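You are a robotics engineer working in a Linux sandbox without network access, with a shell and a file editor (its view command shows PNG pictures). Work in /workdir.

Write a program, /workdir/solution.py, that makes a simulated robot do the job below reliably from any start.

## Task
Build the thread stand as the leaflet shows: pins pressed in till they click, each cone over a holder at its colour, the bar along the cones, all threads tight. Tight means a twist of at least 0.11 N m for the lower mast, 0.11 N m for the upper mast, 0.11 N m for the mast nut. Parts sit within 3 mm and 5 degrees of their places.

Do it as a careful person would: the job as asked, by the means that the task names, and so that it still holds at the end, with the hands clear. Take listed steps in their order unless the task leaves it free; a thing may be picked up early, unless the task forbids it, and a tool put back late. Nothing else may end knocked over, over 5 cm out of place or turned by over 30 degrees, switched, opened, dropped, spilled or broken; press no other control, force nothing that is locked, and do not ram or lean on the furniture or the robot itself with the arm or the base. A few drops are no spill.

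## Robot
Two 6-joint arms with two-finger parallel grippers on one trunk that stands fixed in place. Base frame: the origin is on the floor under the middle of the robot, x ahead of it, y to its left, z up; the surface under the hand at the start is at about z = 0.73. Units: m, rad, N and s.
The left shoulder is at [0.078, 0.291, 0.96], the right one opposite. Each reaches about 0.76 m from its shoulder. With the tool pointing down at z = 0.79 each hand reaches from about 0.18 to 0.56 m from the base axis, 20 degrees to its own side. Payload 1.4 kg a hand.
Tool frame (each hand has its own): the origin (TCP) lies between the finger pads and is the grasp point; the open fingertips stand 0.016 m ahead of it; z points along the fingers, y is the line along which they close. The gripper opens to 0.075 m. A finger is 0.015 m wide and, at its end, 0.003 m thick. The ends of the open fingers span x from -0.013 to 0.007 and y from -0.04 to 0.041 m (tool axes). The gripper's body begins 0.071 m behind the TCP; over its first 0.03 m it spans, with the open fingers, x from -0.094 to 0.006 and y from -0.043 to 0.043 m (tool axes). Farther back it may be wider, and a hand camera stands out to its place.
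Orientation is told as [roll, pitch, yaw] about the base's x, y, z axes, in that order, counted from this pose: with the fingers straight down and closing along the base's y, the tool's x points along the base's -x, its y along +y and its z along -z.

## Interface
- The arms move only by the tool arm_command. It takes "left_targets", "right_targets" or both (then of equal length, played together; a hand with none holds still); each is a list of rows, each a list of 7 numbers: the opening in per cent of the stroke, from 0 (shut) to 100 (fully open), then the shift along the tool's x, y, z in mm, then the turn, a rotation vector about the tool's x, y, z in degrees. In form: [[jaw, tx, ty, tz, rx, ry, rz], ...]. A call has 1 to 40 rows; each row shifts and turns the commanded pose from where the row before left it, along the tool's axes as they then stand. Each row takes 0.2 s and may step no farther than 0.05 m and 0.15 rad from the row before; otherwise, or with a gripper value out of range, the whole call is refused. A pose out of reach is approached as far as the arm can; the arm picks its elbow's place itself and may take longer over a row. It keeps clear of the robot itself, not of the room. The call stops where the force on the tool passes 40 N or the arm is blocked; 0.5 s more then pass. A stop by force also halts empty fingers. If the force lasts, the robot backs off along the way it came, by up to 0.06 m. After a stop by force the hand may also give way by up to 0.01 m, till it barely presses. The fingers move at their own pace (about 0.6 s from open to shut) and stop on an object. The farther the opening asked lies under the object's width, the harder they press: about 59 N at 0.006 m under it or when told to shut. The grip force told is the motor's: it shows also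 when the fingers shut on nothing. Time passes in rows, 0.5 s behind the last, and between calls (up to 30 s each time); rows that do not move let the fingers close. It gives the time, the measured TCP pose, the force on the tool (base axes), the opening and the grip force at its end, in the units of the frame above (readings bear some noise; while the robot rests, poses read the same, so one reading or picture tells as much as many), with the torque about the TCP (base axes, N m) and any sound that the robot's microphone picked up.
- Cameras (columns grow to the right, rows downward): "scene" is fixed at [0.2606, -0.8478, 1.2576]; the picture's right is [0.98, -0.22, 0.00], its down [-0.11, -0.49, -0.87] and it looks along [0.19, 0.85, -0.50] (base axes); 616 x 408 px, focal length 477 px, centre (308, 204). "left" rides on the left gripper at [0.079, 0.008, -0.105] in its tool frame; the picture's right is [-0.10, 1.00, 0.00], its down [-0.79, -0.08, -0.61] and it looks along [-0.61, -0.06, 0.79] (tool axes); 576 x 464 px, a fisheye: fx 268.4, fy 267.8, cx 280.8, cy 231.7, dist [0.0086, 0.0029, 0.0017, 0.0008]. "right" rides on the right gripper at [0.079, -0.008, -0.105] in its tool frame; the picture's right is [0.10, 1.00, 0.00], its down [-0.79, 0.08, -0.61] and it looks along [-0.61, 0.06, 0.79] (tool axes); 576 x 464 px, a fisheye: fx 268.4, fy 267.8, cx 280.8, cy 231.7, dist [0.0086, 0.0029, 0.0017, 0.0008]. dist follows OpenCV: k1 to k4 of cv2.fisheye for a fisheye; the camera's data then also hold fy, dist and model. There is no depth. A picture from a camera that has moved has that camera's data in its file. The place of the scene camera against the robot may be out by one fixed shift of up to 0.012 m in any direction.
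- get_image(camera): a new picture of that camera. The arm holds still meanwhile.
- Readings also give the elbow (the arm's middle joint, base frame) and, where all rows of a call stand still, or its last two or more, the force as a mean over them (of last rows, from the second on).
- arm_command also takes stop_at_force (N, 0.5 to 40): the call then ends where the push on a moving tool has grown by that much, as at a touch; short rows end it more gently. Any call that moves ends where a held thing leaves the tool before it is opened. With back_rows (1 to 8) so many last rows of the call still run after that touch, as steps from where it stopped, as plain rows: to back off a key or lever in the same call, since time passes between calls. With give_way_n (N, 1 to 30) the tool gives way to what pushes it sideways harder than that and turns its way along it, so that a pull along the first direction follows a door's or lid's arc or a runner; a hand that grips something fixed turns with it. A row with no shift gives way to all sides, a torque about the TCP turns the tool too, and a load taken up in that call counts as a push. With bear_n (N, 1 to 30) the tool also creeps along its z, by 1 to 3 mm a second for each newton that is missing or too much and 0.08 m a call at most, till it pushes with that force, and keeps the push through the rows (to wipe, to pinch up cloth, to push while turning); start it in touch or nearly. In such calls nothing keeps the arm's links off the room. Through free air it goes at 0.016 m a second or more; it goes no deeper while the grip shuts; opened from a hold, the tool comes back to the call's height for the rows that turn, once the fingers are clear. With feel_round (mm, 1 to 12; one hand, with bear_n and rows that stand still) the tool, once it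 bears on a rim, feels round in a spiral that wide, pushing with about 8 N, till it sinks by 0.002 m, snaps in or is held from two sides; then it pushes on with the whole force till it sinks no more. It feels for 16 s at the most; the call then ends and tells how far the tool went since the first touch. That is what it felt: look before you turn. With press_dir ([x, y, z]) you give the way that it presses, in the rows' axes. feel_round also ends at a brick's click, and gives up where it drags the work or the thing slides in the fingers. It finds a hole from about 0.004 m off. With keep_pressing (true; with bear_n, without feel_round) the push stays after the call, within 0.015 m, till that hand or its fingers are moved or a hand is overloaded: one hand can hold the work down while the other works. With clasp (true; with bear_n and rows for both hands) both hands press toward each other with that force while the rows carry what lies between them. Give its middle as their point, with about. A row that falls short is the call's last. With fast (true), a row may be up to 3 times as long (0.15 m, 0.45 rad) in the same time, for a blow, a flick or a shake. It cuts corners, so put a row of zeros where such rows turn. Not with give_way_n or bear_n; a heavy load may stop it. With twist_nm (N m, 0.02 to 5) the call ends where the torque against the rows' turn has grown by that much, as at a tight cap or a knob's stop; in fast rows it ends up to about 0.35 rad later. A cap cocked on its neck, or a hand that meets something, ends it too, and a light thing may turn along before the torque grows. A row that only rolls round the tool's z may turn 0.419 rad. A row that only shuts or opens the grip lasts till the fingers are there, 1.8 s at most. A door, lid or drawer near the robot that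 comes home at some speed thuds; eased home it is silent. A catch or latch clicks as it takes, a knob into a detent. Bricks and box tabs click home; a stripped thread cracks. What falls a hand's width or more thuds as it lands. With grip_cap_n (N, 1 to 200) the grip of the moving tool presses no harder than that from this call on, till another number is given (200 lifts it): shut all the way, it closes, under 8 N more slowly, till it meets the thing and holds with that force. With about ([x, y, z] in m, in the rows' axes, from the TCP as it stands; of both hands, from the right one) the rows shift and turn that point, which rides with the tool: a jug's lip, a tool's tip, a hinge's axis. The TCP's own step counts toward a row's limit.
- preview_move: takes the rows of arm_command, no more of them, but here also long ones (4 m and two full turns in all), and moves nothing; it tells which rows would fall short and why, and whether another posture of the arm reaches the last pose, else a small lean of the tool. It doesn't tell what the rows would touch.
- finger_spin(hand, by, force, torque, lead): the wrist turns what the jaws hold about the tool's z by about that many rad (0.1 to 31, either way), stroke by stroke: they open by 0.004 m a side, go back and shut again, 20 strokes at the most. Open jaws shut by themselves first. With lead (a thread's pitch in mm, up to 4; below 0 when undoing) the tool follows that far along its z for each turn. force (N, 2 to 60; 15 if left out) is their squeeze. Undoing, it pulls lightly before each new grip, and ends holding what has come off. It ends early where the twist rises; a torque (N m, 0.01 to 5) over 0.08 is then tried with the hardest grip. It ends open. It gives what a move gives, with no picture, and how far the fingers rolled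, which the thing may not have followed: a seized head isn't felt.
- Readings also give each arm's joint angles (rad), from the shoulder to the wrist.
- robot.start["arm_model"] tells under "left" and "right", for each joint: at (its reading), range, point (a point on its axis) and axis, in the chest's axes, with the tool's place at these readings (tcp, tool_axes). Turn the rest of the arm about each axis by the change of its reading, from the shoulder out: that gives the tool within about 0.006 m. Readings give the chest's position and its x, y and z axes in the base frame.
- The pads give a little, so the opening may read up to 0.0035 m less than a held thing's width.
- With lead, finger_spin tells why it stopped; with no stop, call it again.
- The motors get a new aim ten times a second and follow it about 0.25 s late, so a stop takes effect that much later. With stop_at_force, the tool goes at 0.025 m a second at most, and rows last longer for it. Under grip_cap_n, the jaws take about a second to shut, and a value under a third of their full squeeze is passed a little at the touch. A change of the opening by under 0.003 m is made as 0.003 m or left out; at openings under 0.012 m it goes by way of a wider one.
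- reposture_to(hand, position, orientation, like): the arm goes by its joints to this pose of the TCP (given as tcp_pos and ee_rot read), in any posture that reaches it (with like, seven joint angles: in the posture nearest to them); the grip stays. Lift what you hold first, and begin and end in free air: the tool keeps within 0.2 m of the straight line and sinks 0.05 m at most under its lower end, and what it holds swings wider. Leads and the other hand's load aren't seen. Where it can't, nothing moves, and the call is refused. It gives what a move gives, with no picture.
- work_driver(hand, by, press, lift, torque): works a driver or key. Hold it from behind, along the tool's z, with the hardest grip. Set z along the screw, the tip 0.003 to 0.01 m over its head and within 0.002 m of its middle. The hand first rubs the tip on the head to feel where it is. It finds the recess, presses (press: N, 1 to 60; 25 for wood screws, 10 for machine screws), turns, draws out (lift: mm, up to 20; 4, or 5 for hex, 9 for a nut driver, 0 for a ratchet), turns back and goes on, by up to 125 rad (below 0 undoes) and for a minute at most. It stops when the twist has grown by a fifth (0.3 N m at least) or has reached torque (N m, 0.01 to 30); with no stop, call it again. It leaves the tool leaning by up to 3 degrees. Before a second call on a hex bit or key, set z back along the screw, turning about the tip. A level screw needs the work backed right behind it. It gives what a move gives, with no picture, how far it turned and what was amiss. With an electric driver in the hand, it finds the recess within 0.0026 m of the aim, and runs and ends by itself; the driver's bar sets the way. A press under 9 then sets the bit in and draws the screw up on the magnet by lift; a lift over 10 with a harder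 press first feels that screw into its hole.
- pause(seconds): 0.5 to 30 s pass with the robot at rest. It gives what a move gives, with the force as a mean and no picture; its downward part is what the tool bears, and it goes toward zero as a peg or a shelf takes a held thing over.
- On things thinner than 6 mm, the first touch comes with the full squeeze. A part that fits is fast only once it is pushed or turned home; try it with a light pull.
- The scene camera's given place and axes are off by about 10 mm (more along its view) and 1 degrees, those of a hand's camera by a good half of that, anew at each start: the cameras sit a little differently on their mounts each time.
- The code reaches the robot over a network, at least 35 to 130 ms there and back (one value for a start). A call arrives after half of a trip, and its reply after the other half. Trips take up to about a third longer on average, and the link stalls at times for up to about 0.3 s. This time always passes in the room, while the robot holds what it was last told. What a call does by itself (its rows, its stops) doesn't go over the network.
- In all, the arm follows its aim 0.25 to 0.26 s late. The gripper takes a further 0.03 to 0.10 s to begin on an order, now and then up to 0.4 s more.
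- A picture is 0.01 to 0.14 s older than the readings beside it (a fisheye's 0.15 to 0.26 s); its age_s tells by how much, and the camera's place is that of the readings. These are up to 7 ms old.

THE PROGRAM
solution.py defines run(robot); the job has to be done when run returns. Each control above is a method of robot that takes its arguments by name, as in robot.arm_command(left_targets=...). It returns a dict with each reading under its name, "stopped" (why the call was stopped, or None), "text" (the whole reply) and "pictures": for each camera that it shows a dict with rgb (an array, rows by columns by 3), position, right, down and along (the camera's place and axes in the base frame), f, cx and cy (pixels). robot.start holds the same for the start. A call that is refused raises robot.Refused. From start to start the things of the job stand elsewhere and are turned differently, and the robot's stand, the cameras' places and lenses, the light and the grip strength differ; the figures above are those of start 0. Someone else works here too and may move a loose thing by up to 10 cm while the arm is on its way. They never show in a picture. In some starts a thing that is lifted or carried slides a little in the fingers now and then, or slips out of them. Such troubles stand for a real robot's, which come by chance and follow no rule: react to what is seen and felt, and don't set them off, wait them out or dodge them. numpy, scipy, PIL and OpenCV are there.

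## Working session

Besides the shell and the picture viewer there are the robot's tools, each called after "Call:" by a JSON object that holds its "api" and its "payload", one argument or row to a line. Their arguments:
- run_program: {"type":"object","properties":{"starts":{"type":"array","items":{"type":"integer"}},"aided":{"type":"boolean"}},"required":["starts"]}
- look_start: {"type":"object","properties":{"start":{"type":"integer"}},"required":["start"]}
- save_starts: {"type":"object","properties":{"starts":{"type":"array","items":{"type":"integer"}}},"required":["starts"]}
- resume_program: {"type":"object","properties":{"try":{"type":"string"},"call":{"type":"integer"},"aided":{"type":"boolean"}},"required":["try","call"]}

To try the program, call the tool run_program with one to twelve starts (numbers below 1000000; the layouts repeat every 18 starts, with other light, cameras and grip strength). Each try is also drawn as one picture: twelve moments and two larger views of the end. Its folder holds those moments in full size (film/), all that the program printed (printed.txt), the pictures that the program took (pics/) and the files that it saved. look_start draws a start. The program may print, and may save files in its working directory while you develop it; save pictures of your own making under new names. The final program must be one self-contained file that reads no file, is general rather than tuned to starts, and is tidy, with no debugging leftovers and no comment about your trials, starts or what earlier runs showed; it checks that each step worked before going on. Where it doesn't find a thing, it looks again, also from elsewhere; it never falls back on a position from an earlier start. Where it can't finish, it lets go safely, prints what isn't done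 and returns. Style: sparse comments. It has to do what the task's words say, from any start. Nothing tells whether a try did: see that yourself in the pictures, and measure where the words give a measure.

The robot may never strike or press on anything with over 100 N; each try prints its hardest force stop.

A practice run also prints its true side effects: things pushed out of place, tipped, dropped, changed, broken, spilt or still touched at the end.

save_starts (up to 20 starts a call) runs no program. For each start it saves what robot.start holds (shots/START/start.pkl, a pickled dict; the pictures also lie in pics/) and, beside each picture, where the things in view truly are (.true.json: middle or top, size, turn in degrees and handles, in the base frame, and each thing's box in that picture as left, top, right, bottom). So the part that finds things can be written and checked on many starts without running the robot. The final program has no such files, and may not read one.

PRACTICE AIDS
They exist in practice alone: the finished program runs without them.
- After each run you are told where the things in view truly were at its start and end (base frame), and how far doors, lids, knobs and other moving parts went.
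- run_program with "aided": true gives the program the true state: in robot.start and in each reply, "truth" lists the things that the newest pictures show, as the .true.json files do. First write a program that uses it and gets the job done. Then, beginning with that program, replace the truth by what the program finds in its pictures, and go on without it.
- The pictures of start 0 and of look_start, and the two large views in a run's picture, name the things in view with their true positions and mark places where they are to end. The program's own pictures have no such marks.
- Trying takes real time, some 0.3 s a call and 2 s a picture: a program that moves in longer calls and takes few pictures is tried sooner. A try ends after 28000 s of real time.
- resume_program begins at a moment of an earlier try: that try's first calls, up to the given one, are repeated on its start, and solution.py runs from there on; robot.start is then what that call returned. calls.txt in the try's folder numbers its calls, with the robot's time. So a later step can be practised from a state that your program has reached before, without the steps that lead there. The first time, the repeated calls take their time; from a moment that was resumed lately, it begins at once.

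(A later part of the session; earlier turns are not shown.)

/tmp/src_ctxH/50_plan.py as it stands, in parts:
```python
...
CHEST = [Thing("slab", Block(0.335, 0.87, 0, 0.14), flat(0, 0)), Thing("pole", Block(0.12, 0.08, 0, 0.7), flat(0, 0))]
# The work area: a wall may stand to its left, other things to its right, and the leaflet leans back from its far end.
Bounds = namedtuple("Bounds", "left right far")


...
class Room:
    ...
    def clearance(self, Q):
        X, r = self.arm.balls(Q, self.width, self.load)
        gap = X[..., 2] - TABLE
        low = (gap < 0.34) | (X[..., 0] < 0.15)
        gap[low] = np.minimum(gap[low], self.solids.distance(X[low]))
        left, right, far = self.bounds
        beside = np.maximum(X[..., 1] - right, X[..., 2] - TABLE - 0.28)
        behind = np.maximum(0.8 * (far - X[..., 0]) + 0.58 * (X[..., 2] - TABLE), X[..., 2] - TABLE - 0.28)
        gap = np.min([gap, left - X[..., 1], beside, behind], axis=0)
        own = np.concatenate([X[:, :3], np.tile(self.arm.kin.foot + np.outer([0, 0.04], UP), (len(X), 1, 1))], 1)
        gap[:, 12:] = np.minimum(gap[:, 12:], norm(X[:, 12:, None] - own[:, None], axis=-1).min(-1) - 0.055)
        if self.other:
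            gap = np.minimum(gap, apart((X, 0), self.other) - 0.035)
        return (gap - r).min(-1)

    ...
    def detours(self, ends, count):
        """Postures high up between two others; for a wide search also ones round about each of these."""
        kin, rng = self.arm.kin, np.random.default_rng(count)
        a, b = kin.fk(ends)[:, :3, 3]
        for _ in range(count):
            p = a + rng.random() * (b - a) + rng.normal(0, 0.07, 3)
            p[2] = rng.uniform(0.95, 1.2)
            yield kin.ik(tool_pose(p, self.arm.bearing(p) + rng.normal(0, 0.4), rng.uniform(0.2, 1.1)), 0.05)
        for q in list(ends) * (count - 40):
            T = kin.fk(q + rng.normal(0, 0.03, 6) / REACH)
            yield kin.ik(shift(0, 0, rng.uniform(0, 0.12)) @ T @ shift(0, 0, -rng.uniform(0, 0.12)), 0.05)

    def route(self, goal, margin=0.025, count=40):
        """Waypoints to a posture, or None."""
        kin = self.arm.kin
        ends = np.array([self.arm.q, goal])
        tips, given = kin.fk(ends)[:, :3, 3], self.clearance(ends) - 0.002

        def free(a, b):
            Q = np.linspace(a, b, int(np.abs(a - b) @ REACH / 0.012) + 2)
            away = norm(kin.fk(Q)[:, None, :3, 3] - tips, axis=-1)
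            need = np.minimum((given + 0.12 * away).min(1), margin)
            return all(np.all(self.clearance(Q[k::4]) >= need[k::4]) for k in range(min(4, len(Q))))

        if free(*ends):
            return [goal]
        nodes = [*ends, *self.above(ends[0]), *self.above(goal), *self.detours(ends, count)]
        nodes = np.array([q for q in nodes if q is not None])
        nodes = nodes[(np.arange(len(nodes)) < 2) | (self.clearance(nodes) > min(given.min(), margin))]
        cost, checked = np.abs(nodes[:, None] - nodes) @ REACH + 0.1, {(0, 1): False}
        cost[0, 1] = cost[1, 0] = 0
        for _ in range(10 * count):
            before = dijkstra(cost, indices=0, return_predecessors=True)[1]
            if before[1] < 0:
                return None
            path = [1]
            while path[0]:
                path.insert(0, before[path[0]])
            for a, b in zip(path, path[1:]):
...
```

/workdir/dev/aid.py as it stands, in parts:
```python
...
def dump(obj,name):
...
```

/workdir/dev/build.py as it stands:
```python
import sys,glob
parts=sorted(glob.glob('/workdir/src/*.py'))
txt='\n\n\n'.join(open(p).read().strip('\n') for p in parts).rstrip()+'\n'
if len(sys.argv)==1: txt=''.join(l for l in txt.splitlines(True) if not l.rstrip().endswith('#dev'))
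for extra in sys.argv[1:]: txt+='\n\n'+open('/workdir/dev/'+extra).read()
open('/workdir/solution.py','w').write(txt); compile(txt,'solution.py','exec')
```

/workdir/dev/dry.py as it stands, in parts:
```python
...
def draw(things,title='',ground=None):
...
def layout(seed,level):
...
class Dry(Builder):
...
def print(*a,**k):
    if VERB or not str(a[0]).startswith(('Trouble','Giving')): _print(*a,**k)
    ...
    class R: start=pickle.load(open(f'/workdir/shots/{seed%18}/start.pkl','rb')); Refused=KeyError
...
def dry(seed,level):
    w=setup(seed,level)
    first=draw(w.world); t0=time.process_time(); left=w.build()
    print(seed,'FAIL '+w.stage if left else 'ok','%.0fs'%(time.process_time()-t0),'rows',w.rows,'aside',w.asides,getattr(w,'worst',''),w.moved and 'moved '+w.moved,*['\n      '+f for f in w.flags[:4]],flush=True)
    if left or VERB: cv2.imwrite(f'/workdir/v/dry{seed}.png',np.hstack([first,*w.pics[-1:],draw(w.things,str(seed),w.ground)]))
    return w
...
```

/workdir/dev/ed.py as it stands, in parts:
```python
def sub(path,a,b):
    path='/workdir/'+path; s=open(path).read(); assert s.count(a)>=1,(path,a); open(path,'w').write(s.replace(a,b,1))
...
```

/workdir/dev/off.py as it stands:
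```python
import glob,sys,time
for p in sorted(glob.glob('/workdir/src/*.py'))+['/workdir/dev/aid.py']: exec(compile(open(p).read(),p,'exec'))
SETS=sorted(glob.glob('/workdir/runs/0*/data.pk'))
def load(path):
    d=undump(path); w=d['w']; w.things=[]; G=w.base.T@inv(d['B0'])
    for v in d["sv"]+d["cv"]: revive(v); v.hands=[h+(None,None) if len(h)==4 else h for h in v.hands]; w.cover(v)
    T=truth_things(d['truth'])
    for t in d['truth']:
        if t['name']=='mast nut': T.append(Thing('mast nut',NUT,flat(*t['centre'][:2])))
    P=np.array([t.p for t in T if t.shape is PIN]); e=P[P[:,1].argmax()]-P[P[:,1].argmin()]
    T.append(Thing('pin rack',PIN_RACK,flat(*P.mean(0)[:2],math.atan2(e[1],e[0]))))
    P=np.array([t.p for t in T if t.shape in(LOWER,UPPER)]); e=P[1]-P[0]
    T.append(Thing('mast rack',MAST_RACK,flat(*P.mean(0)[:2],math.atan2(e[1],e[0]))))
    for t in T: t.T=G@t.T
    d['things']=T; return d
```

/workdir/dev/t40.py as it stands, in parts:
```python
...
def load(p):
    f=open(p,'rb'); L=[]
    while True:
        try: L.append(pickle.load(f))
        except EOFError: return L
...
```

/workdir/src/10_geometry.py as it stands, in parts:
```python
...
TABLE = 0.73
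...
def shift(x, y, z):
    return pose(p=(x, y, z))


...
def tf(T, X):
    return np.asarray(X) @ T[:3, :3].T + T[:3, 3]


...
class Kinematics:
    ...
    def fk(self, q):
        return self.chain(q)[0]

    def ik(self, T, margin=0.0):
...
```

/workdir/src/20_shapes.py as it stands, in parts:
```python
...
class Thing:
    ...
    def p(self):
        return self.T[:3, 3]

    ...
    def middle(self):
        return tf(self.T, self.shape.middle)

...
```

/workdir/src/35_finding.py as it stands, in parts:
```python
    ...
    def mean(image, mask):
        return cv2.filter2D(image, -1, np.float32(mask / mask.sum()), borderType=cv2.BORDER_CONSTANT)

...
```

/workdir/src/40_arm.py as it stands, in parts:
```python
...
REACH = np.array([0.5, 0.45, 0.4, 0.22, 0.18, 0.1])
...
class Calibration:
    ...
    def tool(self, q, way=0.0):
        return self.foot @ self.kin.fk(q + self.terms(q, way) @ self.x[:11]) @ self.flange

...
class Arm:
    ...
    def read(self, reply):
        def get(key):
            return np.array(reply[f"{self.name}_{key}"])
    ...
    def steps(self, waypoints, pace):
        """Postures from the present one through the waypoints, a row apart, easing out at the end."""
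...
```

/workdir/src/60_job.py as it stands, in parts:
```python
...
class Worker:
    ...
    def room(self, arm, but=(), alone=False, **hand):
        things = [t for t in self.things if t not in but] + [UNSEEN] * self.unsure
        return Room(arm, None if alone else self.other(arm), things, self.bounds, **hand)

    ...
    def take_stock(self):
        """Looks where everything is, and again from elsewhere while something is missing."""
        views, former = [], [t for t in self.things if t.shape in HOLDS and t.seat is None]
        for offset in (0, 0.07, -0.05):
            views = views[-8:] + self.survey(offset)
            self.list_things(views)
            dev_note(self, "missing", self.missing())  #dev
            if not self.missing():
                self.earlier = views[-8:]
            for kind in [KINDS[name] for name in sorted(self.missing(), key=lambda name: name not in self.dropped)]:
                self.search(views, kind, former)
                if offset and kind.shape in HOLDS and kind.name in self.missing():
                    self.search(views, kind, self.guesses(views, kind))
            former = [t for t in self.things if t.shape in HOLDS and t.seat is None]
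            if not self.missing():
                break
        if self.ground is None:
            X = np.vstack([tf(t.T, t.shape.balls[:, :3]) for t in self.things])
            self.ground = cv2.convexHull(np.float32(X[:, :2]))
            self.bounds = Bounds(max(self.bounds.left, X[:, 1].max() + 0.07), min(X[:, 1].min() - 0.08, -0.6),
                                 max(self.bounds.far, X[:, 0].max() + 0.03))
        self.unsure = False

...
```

```bash
cd /workdir && cat dev/aid.py; cat dev/e22.py
```

```text
import pickle, os, time, sys
np.set_printoptions(precision=2,suppress=True,linewidth=200)
MM=np.r_[[1e3]*3,[1/DEG]*3]
class Proxy:
    """counts calls, keeps the truth"""
    def __init__(s,robot,n=0): s.r=robot; s.n=n; s.start=robot.start; s.Refused=robot.Refused; s.truth=robot.start.get('truth',[]); s.last=None; s.known={}
    def __getattr__(s,k):
        f=getattr(s.r,k)
        def g(**kw):
            s.n+=1; d=f(**kw); s.last=d
            with open('log.txt','a') as fh: fh.write(f"#{s.n} {k} "+str({a:(b if not a.endswith('targets') else len(b)) for a,b in kw.items()})+' '+(extra(d['text']) if k!='get_image' else '')+'\n')
            if (d.get('stopped') and 'torque grew' not in d['text']) or 'out of reach' in d['text']: print('#',s.n,extra(d['text'])[:260])
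            if d.get('pictures'):
                s.truth=d.get('truth',[]); names={t['name'] for t in s.truth}
                s.known.update({(t['name'],tuple(t['centre'])):t for t in s.truth})
            if 'heard' in d['text'] and 'snap' not in d['text']: print('#',s.n,extra(d['text'])[:260])
            return d
        return g
def extra(text):
    keep=[l for l in text.split('\n') if not l.startswith(('left_','right_','chest','clock','left joints','right joints','stops so far'))]
    return ' | '.join(keep)
SH={'spool pin':PIN,'lower mast':LOWER,'upper mast':UPPER,'cone holder':HOLDER,'thread guide bar':BAR}
def truth_things(start):
    import json
    out=[]
    for t in start:
        n=t['name']; sh=CONE if 'thread cone' in n else Base() if 'base' in n else SH.get(n)
        if sh is None: continue
        out.append(Thing(n,sh,flat(*t['centre'][:2],t['yaw']*DEG,t['foot_top_z'][0])))
    return out
def aided_world(w,layout=None):
    w.things=truth_things(layout or w.robot.start['truth'])
    w.base=[t for t in w.things if 'base' in t.name][0]; w.base.shape.order=COLOURS
    P=np.array([t.p for t in w.things if t.shape is PIN]); d=P[P[:,1].argmax()]-P[P[:,1].argmin()]
    w.things.append(Thing('pin rack',PIN_RACK,flat(*P.mean(0)[:2],math.atan2(d[1],d[0]))))
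    P=np.array([t.p for t in w.things if t.shape in(LOWER,UPPER)]); d=P[1]-P[0]
    w.things.append(Thing('mast rack',MAST_RACK,flat(*P.mean(0)[:2],math.atan2(d[1],d[0]))))
    w.things.append(Thing('leaflet',Block(.1,.3,0,.22),flat(w.base.p[0]+.22,w.base.p[1]+.02)))
def regauge(w,B0):
    G=w.base.T@inv(B0); w.gauge=G
    for t in w.things:
        if t is not w.base: t.T=G@t.T
def overlay(view,items,name,scale=3,crop=None):
    im=cv2.resize(np.clip(view.img*1.3,0,255).astype(np.uint8)[...,::-1],None,fx=scale,fy=scale,interpolation=cv2.INTER_CUBIC)
    for k,s in enumerate(items):
        for u,v in s.uv: cv2.circle(im,(int((u+.5)*scale),int((v+.5)*scale)),1,[(0,255,0),(0,0,255),(255,0,255),(0,255,255)][k%4],-1)
    if crop is not None:
        u,v=view.project(np.array(crop)); u=int(np.clip(u*scale,288,im.shape[1]-288)); v=int(np.clip(v*scale,232,im.shape[0]-232)); im=im[v-232:v+232,u-288:u+288]
    cv2.imwrite(name,im)
def checkpoint(w,name):
    r=w.robot; w.robot=None
    for a in w.arms: a.robot=None
    ims=[]
    class P(pickle.Pickler):
        def persistent_id(s,o):
            if isinstance(o,(Lathe,Tinted)):
                for k,v in globals().items():
                    if v is o: return 'G'+k
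            if isinstance(o,np.ndarray) and o.size>100000 and o.dtype!=np.uint8: return 'N'
            if isinstance(o,type) and o.__name__ in globals() and globals()[o.__name__] is o and o.__module__==Thing.__module__: return 'G'+o.__name__
    with open(name+'.ck','wb') as f: P(f).dump((w.__dict__,r.n))
    w.robot=r
    for a in w.arms: a.robot=r
    print('checkpoint',name,'call',r.n,'real %.0f cpu %.0f'%(time.time()-T00,time.process_time()))
def restore(robot,path,cls):
    class U(pickle.Unpickler):
        def persistent_load(s,i): return None if i=='N' else globals()[i[1:]]
    d,n=U(open(path,'rb')).load(); w=cls.__new__(cls); w.__dict__.update(d); w.robot=Proxy(robot,n)
    for a in w.arms:
        a.robot=w.robot; a.barred=getattr(a,'barred',[])
        if not hasattr(a,'bias'): a.bias,a.friction,a.adrift=np.zeros(6),FRICTION,True
    for v in [s.view for s in w.sightings]+w.earlier: revive(v)
    return w
def true_of(w,name,near):
    L=[t for t in w.robot.truth if t['name']==name]
    if not L: return None
    return min(L,key=lambda t:norm(np.array(t['centre'])-near))
def st(a,tag): print(tag,'#',a.robot.n,a.T[:3,3]*1e3,'F',a.force,'w %.1f %.0f'%(a.width*1e3,a.squeeze),extra(a.text)[:200] if not a.stopped else '')

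T00=time.time(); OVER=True
def fmt(x):
    if isinstance(x,(float,np.floating)): return '%.2f'%x
    return str(x)
def dev_note(w,*a): print('  #%d'%w.robot.n,*map(fmt,a))
def dev_fit(w,tag,thing,view,fit):
    tr=[t for t in w.robot.truth if t['name']==thing.name]
    tr=min(tr,key=lambda t:norm(np.array(t['centre'])-thing.p)) if tr else None
    print('  #%d'%w.robot.n,tag,thing.name,untwist(inv(thing.T)@fit.T)*MM,'score %.2f n %d share %.2f'%(fit.score,fit.count,fit.share),tr and (tr['centre'][:2],tr['foot_top_z'][0],tr['yaw'],tr['tilt']) or '')
    if OVER:
        os.makedirs('o',exist_ok=True); overlay(view,fit.sights(fit.T),'o/%03d_%s.jpg'%(w.robot.n,tag.split()[0]),2)
def hull_of(things):
    P=np.vstack([tf(t.T,t.shape.balls[:,:3])[:,:2] for t in things]); return cv2.convexHull(P.astype(np.float32))
def dev_steps(w,first=0,last=99):
    for k,step in enumerate(w.steps()):
        if first<=k<=last:
            dev_mark(w,f's{k}',step[0]); w.persist(w.mount,*step)
def dev_mark(w,name,*a):
    print('\nMARK',name,*a,'t=%.0f'%(w.robot.last or {}).get('clock',0),end=' ')
    S=w.sightings
    if name[0]=='s': w.sightings=[]
    checkpoint(w,name); w.sightings=S
def dev_trouble(w):
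    import traceback
    print('   at',' < '.join('%s:%d'%(f.name,f.lineno) for f in traceback.extract_tb(sys.exc_info()[2])[::-1]),'#',w.robot.n)
    w.robot.get_image(camera='scene')
    print('   truth',[(t['name'],t['centre'],t['tilt']) for t in w.robot.truth if t['tilt']>2])
    S=w.sightings; w.sightings=[] if w.ground is not None else S; checkpoint(w,'t%d'%w.robot.n); w.sightings=S
def revive(v):
    rows, cols = np.indices(v.rgb.shape[:2])
    v.inside = np.hypot(cols - v.c[0], rows - v.c[1]) < 280
    v.inside[:3] = v.inside[-3:] = v.inside[:, :3] = v.inside[:, -3:] = False
    v.gain = 170 / max(np.percentile(v.rgb[v.inside], 90), 30)
    for k in ('img','slopes','tinted'): v.__dict__.pop(k,None)
def dump(obj,name):
    class P(pickle.Pickler):
        def persistent_id(s,o):
            if isinstance(o,(Lathe,Tinted)):
                for k,v in globals().items():
                    if v is o: return 'G'+k
            if isinstance(o,Proxy) or isinstance(o,np.ndarray) and o.size>100000 and o.dtype!=np.uint8: return 'N'
            if isinstance(o,type) and o.__name__ in globals() and globals()[o.__name__] is o and o.__module__==Thing.__module__: return 'G'+o.__name__
    with open(name,'wb') as f: P(f).dump(obj)
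def undump(path):
    class U(pickle.Unpickler):
        def persistent_load(s,i): return None if i=='N' else globals()[i[1:]]
    return U(open(path,'rb')).load()
def dev_found(w,thing,score):
    tr=[t for t in getattr(w.robot,'known',{}).values() if t['name']==thing.name]
    e=min([norm(np.array(t['centre'][:2])-thing.p[:2]) for t in tr]+[9.999])
    print('   ',thing.name[:9],'%.2f'%score,thing.p*1e3//1,'%.0f'%(e*1e3),end=';')
import builtins
class Quiet:
    """keeps the tool's reply short: everything goes to log.out"""
    f=None
def print(*a,**k):
    if Quiet.f is None: Quiet.f=open('out.txt','a') if LIVE else sys.stdout
    builtins.print(*a,**{**k,"file":Quiet.f,"flush":True})
    if LIVE and a and str(a[0]).startswith(('Trouble','Giving','Not fit','The thread','The hands')): builtins.print(*a)
LIVE=sys.argv[0].endswith(('solution.py','robot_link.py'))

def dev_lag(a,path,commands,way,ran,learn):
    load=a.cal.terms(a.q,0)[[1,2,3],[6,7,8]]
    with open('lag.pk','ab') as f: pickle.dump(dict(n=a.robot.n,arm=a.name,q0=path[0],goal=path[-1],q=a.q,cmd=commands[-1],way=way,ran=ran,learn=learn,load=load,held=a.held and a.held.name,lag=np.array([a.bias+a.friction,a.bias-a.friction]),F=a.force,rows=len(commands),by=sys._getframe(2).f_code.co_name,p=a.T[:3,3]),f)
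class Dropper(Builder):
    def offer(w,arm,seat):
        k=w.steps().index(w.pending)
        if k in w.drops:
            w.drops.remove(k); thing=arm.held; goal=seated(w.base.T,seat); rise=hover(thing.shape,seat)
            h=w.placing(arm,thing,arm.grip,goal,rise)[1]
            if h is not None:
                q=arm.solve(hand_pose(arm.grip,goal[:3,3]+rise*UP,h)); w.rest(w.other(arm),q)
                path=arm.steps(w.room(arm).route(q),.025); poses=arm.rows_to(arm.lead(path)[0]); n=min(int(w.rng.integers(0,11)),len(poses)-4)
                arm.held=None; poses=poses[:n+3]; o=min(HOLDS[thing.shape].across+.012,.075)
                arm.play(poses,[0.]*n+[o]*(len(poses)-n)); w.robot.pause(seconds=1); arm.set_jaw(0)
                print('DROP',thing.name,'row',n,'of',len(path),'hand',arm.T[:3,3]); raise Slip(thing)
        return super().offer(arm,seat)
def start_no(): return int(os.getcwd().split('start')[-1])
def run(robot):
    w=Dropper(Proxy(robot)); s=start_no(); w.rng=np.random.default_rng(s)
    r=w.rng.integers; w.drops={int(r(0,2)),int(r(2,4)),int(r(4,6)),int(r(6,10)),int(r(10,14)),int(r(14,16))}
    print('Not fitted',w.build())
```

```bash
cd /workdir && cat > dev/t52.py <<'EOF'
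"""carry paths in dry runs: python3 dev/t52.py first last level"""
src=open('/workdir/dev/dry.py').read().split("if __name__")[0]; exec(src)
LOG=[]
_follow=Arm.follow
def follow(s,way,pace=.035,*a,**k):
    if s.held and sys._getframe(1).f_code.co_name=='go':
        Q=s.steps(way,pace); P=np.array([tf(s.cal.tool(q)@s.grip,s.held.shape.middle) for q in Q])
        LOG.append((s.held.name,s.name,P,s.held.shape.middle[2]))
    return _follow(s,way,pace,*a,**k)
Arm.follow=follow
out={}
for seed in range(int(sys.argv[1]),int(sys.argv[2])):
    LOG=[]; w=dry(seed,float(sys.argv[3])); out[seed]=(LOG,w.ground[:,0],draw(layout(seed,float(sys.argv[3]))[0],str(seed),w.ground))
pickle.dump(out,open('/tmp/carry_%s.pk'%sys.argv[1],'wb'))
EOF
cat > dev/t53.py <<'EOF'
import pickle,numpy as np,cv2,sys
from scipy.stats import norm as N
D={**pickle.load(open('/tmp/carry_0.pk','rb')),**pickle.load(open('/tmp/carry_9.pk','rb'))}
ims=[];R={}
for s,(L,g,im) in D.items():
    im=im.copy(); x0=g[:,0].min()-.03
    def P(X): return np.c_[260-X[:,1]*400,340-X[:,0]*400].astype(np.int32)
    cv2.polylines(im,[P(np.array([[x0,-.6],[x0,.6]]))],False,(0,0,0),1)
    for n,a,X,m in L:
        h=X[:,2]-m-.73; p=N.cdf(-(X[:,0]-x0)/(.04+.2*h))
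        R.setdefault(n[-6:],[]).append((p.mean(),p[min(9,len(p)-1)],h.max(),len(X),X[:,0].min()-x0,min(X[0,0],X[-1,0])-X[:,0].min()))
        cv2.polylines(im,[P(X)],False,(200,0,0) if 'd cone' in n else (0,0,200) if 'holder' in n else (150,150,150),1)
    ims.append(im)
np.set_printoptions(precision=3,suppress=True)
for n,r in R.items(): r=np.array(r); print(n,len(r),r.mean(0),'worst',r[:,4].min().round(3),r[:,5].max().round(3),r[:,2].max().round(3))
A=np.vstack([r for r in R.values()]); print('all',A.mean(0))
cv2.imwrite('/workdir/v/carry.png',np.vstack([np.hstack(ims[k:k+3]) for k in range(0,12,3)]))
EOF
(timeout 540 python3 dev/t52.py 0 9 0 >/tmp/d1.txt 2>&1 & timeout 540 python3 dev/t52.py 9 18 0 >/tmp/d2.txt 2>&1; wait); cut -c1-20 /tmp/d1.txt /tmp/d2.txt | tr '\n' ' '; python3 dev/t53.py; grep -B4 -A1 pause runs/053_start202/calls.txt | head -20
```

```text
0 ok 20s rows 4722 a 1 ok 15s rows 4869 a 2 ok 15s rows 4818 a 3 ok 17s rows 4558 a 4 ok 23s rows 5278 a 5 ok 33s rows 5218 a 6 ok 20s rows 4717 a 7 ok 29s rows 4881 a 8 ok 17s rows 4869 a 9 ok 24s rows 4842 a 10 ok 16s rows 5071  11 ok 22s rows 5100  12 ok 18s rows 4537  13 ok 21s rows 4992  14 ok 19s rows 4930  15 ok 22s rows 4813  16 ok 22s rows 4695  17 ok 21s rows 5129  st nut 28 [ 0.049  0.053  0.219 21.     0.114  0.011] worst 0.01 0.087 0.471
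de bar 35 [ 0.096  0.127  0.175 15.314  0.061  0.001] worst 0.028 0.02 0.299
ol pin 72 [ 0.002  0.001  0.102 21.819  0.154  0.002] worst 0.064 0.055 0.221
r mast 36 [ 0.003  0.     0.162 25.389  0.17   0.005] worst 0.106 0.063 0.268
holder 100 [ 0.049  0.069  0.187 25.75   0.082  0.012] worst -0.079 0.142 0.36
d cone 87 [ 0.026  0.029  0.174 24.483  0.12   0.009] worst 0.001 0.113 0.318
all [ 0.034  0.043  0.166 23.223  0.115  0.008]
686 1260.2 s arm_command
687 1262.3 s arm_command
688 1264.3 s arm_command
689 1267.1 s arm_command
690 1268.1 s pause
691 1268.9 s reposture_to
```

View /workdir/v/carry.png

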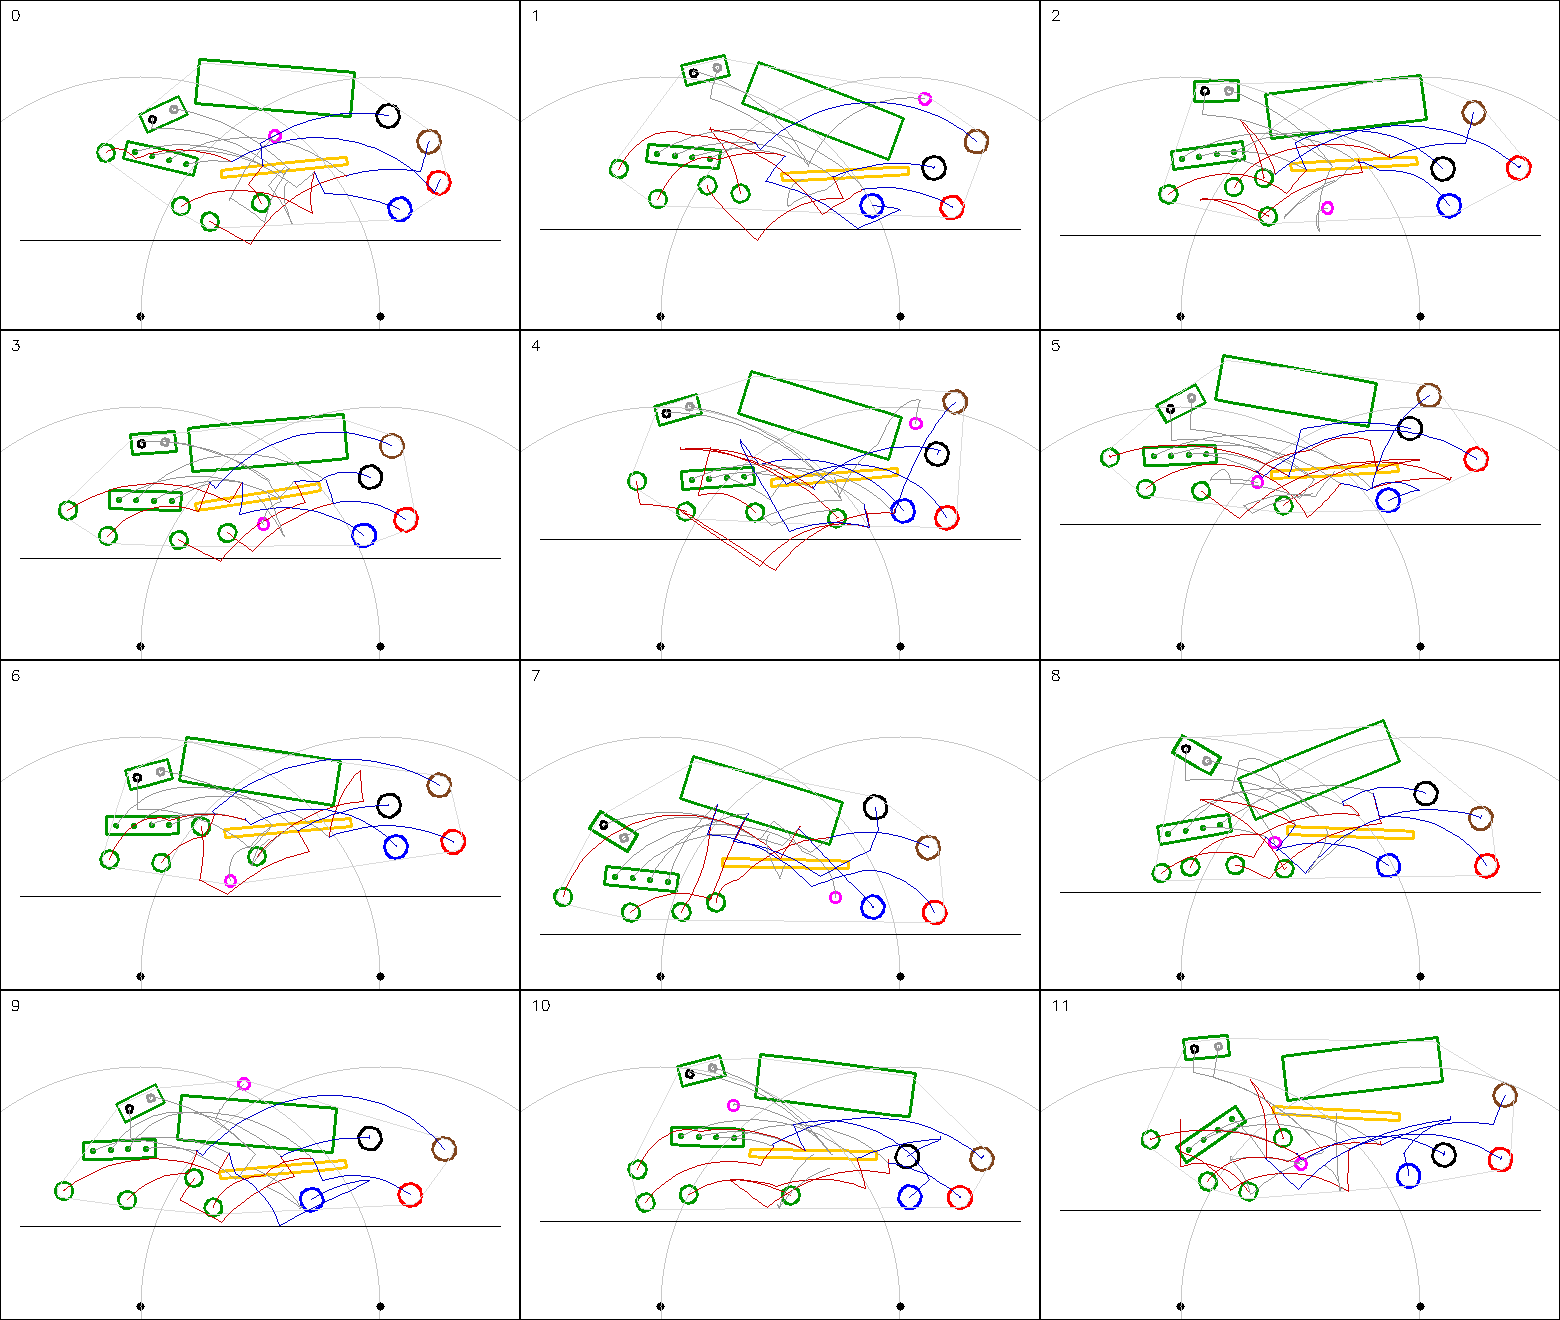

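```bash
cd /workdir && python3 - <<'EOF'
exec(open('/workdir/dev/ed.py').read())
F='src/50_plan.py'
sub(F,'''# The work area: a wall may stand to its left, other things to its right, and the leaflet leans back from its far end.
Bounds = namedtuple("Bounds", "left right far")
''','''# The work area: a wall may stand to its left, other things to its right, the leaflet leans back from its far end,
# and the table may stop at its near end.
Bounds = namedtuple("Bounds", "left right far near", defaults=[0.0])
''')
sub(F,'''        left, right, far = self.bounds
''','''        left, right, far, _ = self.bounds
''')
sub(F,'''        """Postures high up between two others; for a wide search also ones round about each of these."""
''','''        """Postures high up between two others, low ones for a load, and for a wide search ones round about each."""
''')
sub(F,'''        for q in list(ends) * (count - 40):
''','''        for share in rng.random(count if self.arm.held else 0):
            T = kin.fk(ends[0] + share * (ends[1] - ends[0]))
            yield kin.ik(shift(*rng.normal(0, 0.06, 2), rng.uniform(0.02, 0.12)) @ T, 0.05)
        for q in list(ends) * (count - 40):
''')
sub(F,'''    def route(self, goal''','''    def hazard(self, nodes):
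        """For the way between any two postures, how readily the load would go off the table if it fell."""
        P = tf(self.arm.grip, self.arm.held.shape.middle)
        P = (self.arm.kin.fk(nodes) @ np.r_[P, 1])[:, :3] - (self.bounds.near, 0, TABLE)
        P = np.linspace(P[:, None], P[None], 7)
        return (1 / (1 + np.exp(P[..., 0] / (0.02 + 0.12 * np.abs(P[..., 2]))))).mean(0)

    def route(self, goal''')
sub(F,'''        cost, checked = np.abs(nodes[:, None] - nodes) @ REACH + 0.1, {(0, 1): False}
''','''        weight = 1 + 12 * self.hazard(nodes) if self.arm.held else 1
        cost, checked = np.abs(nodes[:, None] - nodes) @ REACH * weight + 0.1, {(0, 1): False}
''')
sub('src/60_job.py','''                                 max(self.bounds.far, X[:, 0].max() + 0.03))
''','''                                 max(self.bounds.far, X[:, 0].max() + 0.03), X[:, 0].min() - 0.03)
''')
EOF
(timeout 560 python3 dev/t52.py 0 9 0 >/tmp/d1.txt 2>&1 & timeout 560 python3 dev/t52.py 9 18 0 >/tmp/d2.txt 2>&1; wait); cut -c1-20 /tmp/d1.txt /tmp/d2.txt | tr '\n' ' '; python3 dev/t53.py
```

```text
0 ok 26s rows 4718 a 1 ok 20s rows 4834 a 2 ok 19s rows 4797 a 3 ok 21s rows 4534 a 4 ok 28s rows 5237 a 5 ok 44s rows 5191 a 6 ok 25s rows 4710 a 7 ok 32s rows 4868 a 8 ok 20s rows 4850 a 9 ok 29s rows 4820 a 10 ok 18s rows 5056  11 ok 28s rows 5080  12 ok 21s rows 4502  13 ok 26s rows 4953  14 ok 24s rows 4899  15 ok 29s rows 4803  16 ok 24s rows 4671  17 ok 21s rows 5090  st nut 28 [ 0.029  0.033  0.206 20.643  0.123  0.002] worst 0.023 0.045 0.338
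de bar 35 [ 0.071  0.084  0.171 15.086  0.062  0.   ] worst 0.034 0.0 0.268
ol pin 72 [ 0.001  0.     0.077 20.431  0.156  0.   ] worst 0.064 0.0 0.157
r mast 36 [ 0.002  0.     0.158 24.139  0.174  0.001] worst 0.106 0.038 0.245
holder 100 [ 0.017  0.015  0.152 24.4    0.094  0.001] worst 0.041 0.034 0.343
d cone 87 [ 0.012  0.008  0.141 23.011  0.128  0.002] worst 0.024 0.066 0.316
all [ 0.017  0.017  0.141 22.034  0.122  0.001]
```

View /workdir/v/carry.png

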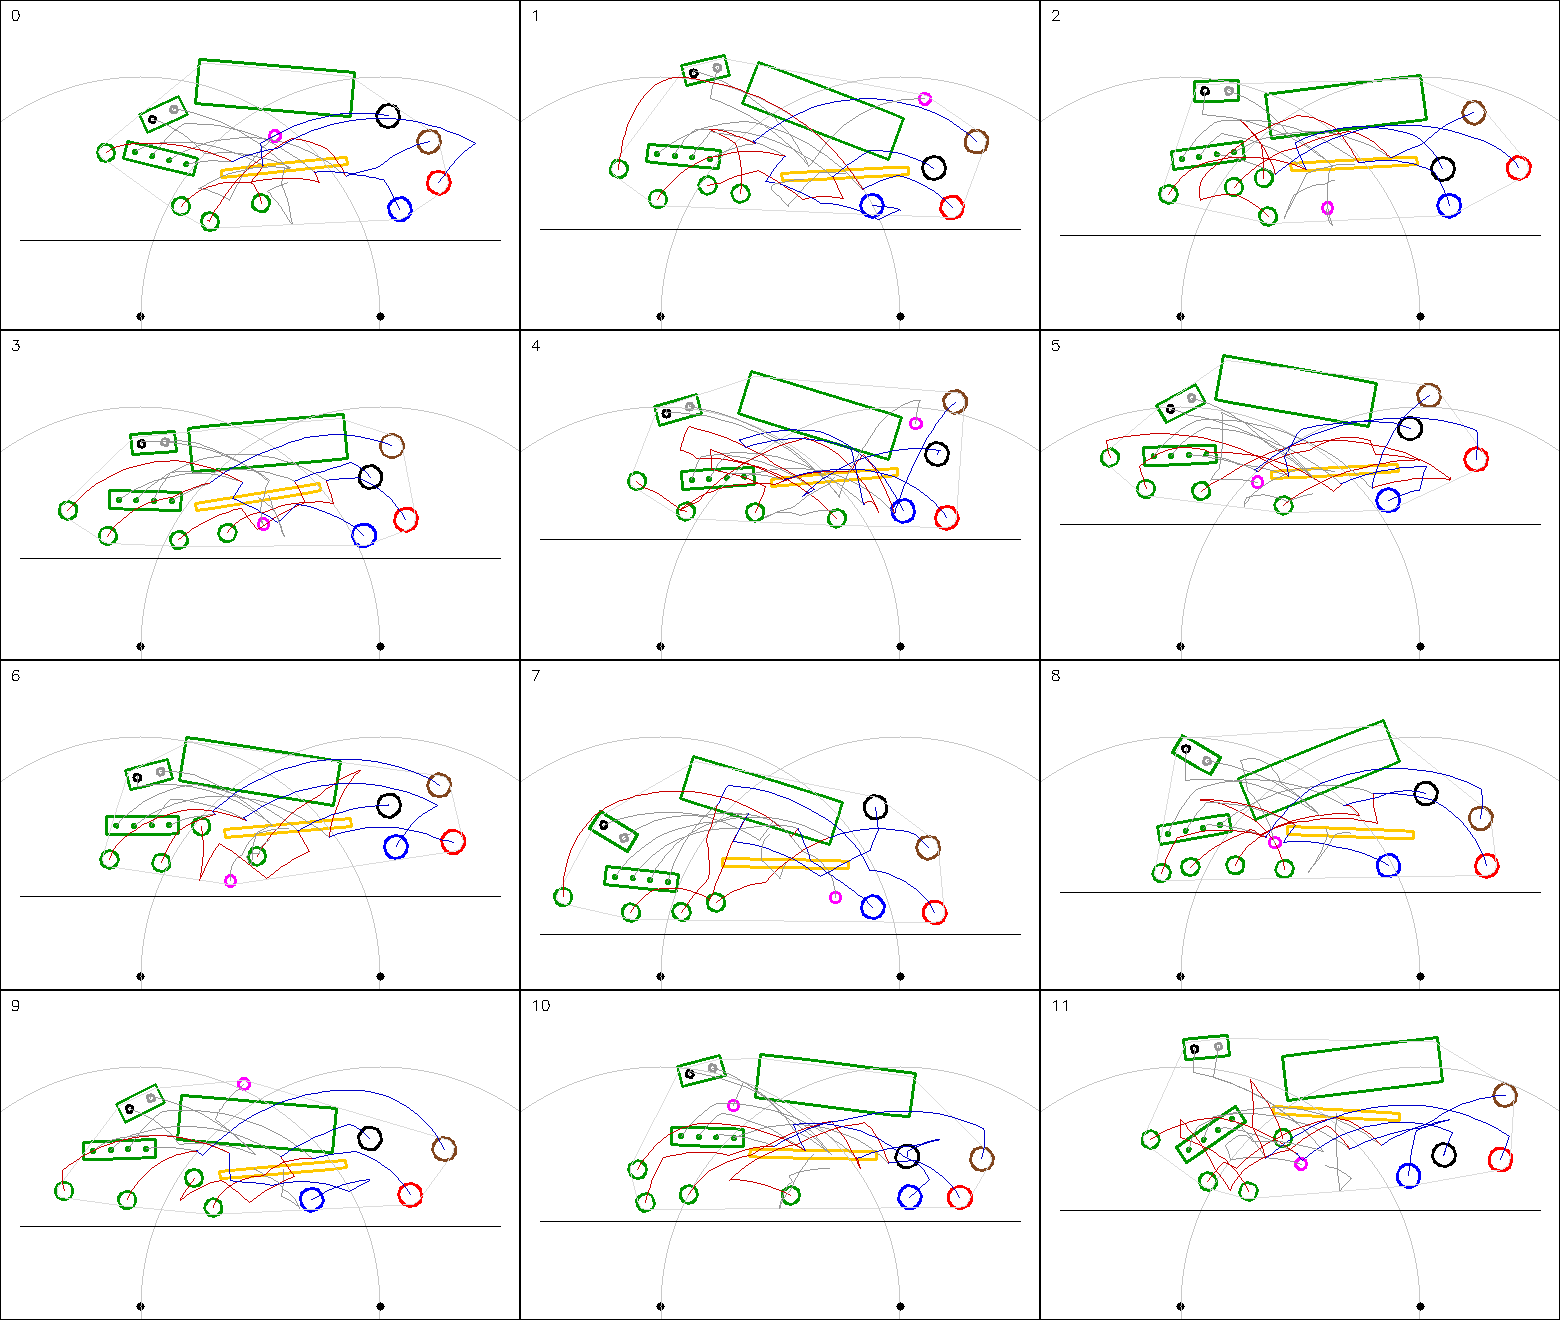

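```bash
cd /workdir && python3 - <<'EOF'
exec(open('/workdir/dev/ed.py').read())
sub('dev/t52.py','''        LOG.append((s.held.name,s.name,P,s.held.shape.middle[2]))''','''        C=s.w.room(s).clearance(Q); away=np.minimum(norm(P-P[0],axis=1),norm(P-P[-1],axis=1)); LOG.append((s.held.name,s.name,P,(s.held.shape.middle[2],C[away>.04].min() if (away>.04).any() else .05,(C[away>.02]<.02).sum())))''')
sub('dev/t52.py','''out={}''','''out={}
if os.environ.get('NOLOW'):
    t=open('/workdir/src/50_plan.py').read().replace('count if self.arm.held else 0','0'); exec(t)''')
sub('dev/t53.py','for n,a,X,m in L:','for n,a,X,(m,c,k) in L:')
sub('dev/t53.py','X[:,0].min()))','X[:,0].min(),c,k))')
EOF
for v in "" 1; do (NOLOW=$v timeout 280 python3 dev/t52.py 0 9 0 >/tmp/d1.txt 2>&1 & NOLOW=$v timeout 280 python3 dev/t52.py 9 18 0 >/tmp/d2.txt 2>&1; wait); grep -c " ok " /tmp/d1.txt /tmp/d2.txt; python3 dev/t53.py; done
```

```text
/tmp/d1.txt:9
/tmp/d2.txt:9
st nut 28 [ 0.029  0.033  0.206 20.643  0.123  0.002  0.032  0.179] worst 0.023 0.045 0.338
de bar 35 [ 0.071  0.084  0.171 15.086  0.062  0.     0.031  0.   ] worst 0.034 0.0 0.268
ol pin 72 [ 0.001  0.     0.077 20.431  0.156  0.     0.027  0.583] worst 0.064 0.0 0.157
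r mast 36 [ 0.002  0.     0.158 24.139  0.174  0.001  0.037  0.   ] worst 0.106 0.038 0.245
holder 100 [ 0.017  0.015  0.152 24.4    0.094  0.001  0.03   0.16 ] worst 0.041 0.034 0.343
d cone 87 [ 0.012  0.008  0.141 23.011  0.128  0.002  0.032  0.023] worst 0.024 0.066 0.316
all [ 0.017  0.017  0.141 22.034  0.122  0.001  0.031  0.182]
/tmp/d1.txt:9
/tmp/d2.txt:9
st nut 28 [ 0.034  0.036  0.212 20.75   0.121  0.003  0.034  0.143] worst 0.008 0.06 0.347
de bar 35 [ 0.089  0.101  0.179 15.914  0.061  0.001  0.033  0.   ] worst 0.028 0.02 0.301
ol pin 72 [ 0.001  0.001  0.11  21.958  0.156  0.     0.028  0.431] worst 0.064 0.0 0.221
r mast 36 [ 0.002  0.     0.164 25.194  0.174  0.001  0.037  0.   ] worst 0.106 0.038 0.245
holder 100 [ 0.024  0.021  0.185 25.77   0.093  0.002  0.032  0.17 ] worst 0.041 0.045 0.36
d cone 87 [ 0.015  0.012  0.169 24.437  0.127  0.003  0.035  0.011] worst 0.016 0.066 0.363
all [ 0.022  0.021  0.165 23.265  0.121  0.002  0.033  0.148]
```

```bash
cd /workdir && python3 - <<'EOF'
exec(open('/workdir/dev/ed.py').read())
F='src/50_plan.py'
sub(F,'''        """Postures high up between two others, low ones for a load, and for a wide search ones round about each."""
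''','''        """Postures high up between two others; for a wide search also ones round about each of these."""
''')
sub(F,'''        for share in rng.random(count if self.arm.held else 0):
            T = kin.fk(ends[0] + share * (ends[1] - ends[0]))
            yield kin.ik(shift(*rng.normal(0, 0.06, 2), rng.uniform(0.02, 0.12)) @ T, 0.05)
''','')
sub(F,'''        """Waypoints to a posture, or None."""''','''        """Waypoints to a posture, or None; a load is kept well over the table."""''')
EOF
python3 dev/build.py; python3 dev/lint.py; awk 'length($0)>120' solution.py; T=560 dev/dry2.sh 18 54 1 | cut -c1-110; cp solution.py /tmp/final_v3.py; md5sum solution.py
```

```text
once ['run']
undefined set()
attr never read set()
blank runs []
headers []
18 ok 20s  [site 0.53 0.44 bar legs 1, nut] (1.24, d cone) moved brown thread cone
19 ok 14s  [site 0.53 0.44 bar legs 1, cone] (1.38, d cone) moved blue thread cone
20 ok 16s  [site 0.52 0.43 bar legs 1, holder] (1.33, holder) moved cone holder
21 ok 19s  [site 0.49 0.48 bar legs 1, holder, nut] (1.34, de bar) moved cone holder
22 ok 17s  [site 0.60 0.53 bar legs 1, holder, cone] (0.96, holder) moved cone holder
23 ok 60s  [site 0.54 0.51 bar legs 2, cone, cone, holder, holder, nut, site 0.54 0.51 bar legs 2, holder, con
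24 ok 17s  [site 0.49 0.47 bar legs 1, holder, holder] (1.14, d cone) moved brown thread cone
25 ok 20s  [site 0.46 0.50 bar legs 1, cone] (0.73, holder) moved pin block
26 ok 16s  [site 0.53 0.44 bar legs 1, holder, nut, bar] (1.42, holder) moved thread guide bar
27 ok 14s  [site 0.49 0.50 bar legs 1, holder] (1.34, de bar) moved pin block
28 ok 16s  [site 0.60 0.40 bar legs 1, cone, cone, holder] (1.11, de bar) moved pin block
29 ok 21s  [site 0.54 0.46 bar legs 1, cone, holder, holder, nut] (1.27, d cone) moved cone holder
30 FAIL s15 123s  [site 0.47 0.49 legs 0, nut] (1.03, d cone) moved mast nut 
      s15: the mast nut cant be taken from where it lies @take_up<bring<bring<mount 
      s15: the mast nut cant be taken from where it lies @take_up<bring<mount<persist
31 ok 15s  [site 0.56 0.42 bar legs 1, holder, holder] (1.05, holder) moved peg board
32 ok 19s  [site 0.54 0.45 bar legs 1, cone, holder, nut] (1.27, d cone) moved pin block
33 ok 21s  [site 0.48 0.50 bar legs 1, cone, holder] (0.85, holder) moved brown thread cone
34 ok 23s  [site 0.49 0.50 bar legs 1] (1.37, de bar) moved red thread cone
35 ok 20s  [site 0.53 0.46 bar legs 2, cone, cone, holder, nut] (1.34, d cone) moved cone holder
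36 ok 19s  [site 0.52 0.43 bar legs 1, nut] (1.39, de bar) moved red thread cone
37 ok 13s  [site 0.53 0.44 bar legs 1, cone] (1.4, d cone) moved peg board
38 ok 15s  [site 0.53 0.42 bar legs 1, holder] (1.42, d cone) moved cone holder
39 ok 18s  [site 0.48 0.48 bar legs 1, holder, nut] (1.37, de bar) moved pin block
40 ok 17s  [site 0.58 0.39 bar legs 2, cone, cone, holder, holder, nut] (1.43, de bar) moved cone holder
41 ok 37s  [site 0.53 0.49 bar legs 1, cone, holder, holder, nut, holder, cone] (0.65, holder) 
42 ok 19s  [site 0.53 0.46 bar legs 1, holder, holder] (1.16, holder) moved cone holder
43 ok 23s  [site 0.49 0.50 legs 1, cone, cone] (0.9, holder) moved blue thread cone
44 ok 16s  [site 0.50 0.46 bar legs 1, cone, holder, holder, nut] (1.33, holder) moved pin block
45 ok 17s  [site 0.48 0.49 bar legs 1, cone] (1.44, de bar) moved mast nut
46 ok 17s  [site 0.56 0.42 bar legs 1, cone, cone, holder, nut] (1.31, st nut) moved peg board
47 ok 21s  [site 0.53 0.43 bar legs 1, cone, holder, holder, nut] (1.25, r mast) moved peg board
48 ok 15s  [site 0.47 0.48 legs 0] (1.08, d cone) moved peg board
49 ok 15s  [site 0.55 0.43 bar legs 1, holder, holder, holder] (1.36, st nut) moved cone holder
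50 ok 18s  [site 0.54 0.45 bar legs 1, cone, holder, nut] (0.94, holder) moved pin block
51 ok 23s  [site 0.48 0.50 bar legs 1, cone, holder] (0.71, holder) moved cone holder
52 ok 23s  [site 0.47 0.50 bar legs 1] (1.25, holder) moved peg board
53 ok 15s  [site 0.56 0.43 bar legs 2, cone, cone, holder, nut] (1.27, r mast) moved peg board
e97193d951c5f38e8cdcf032c1c527ed  solution.py
```

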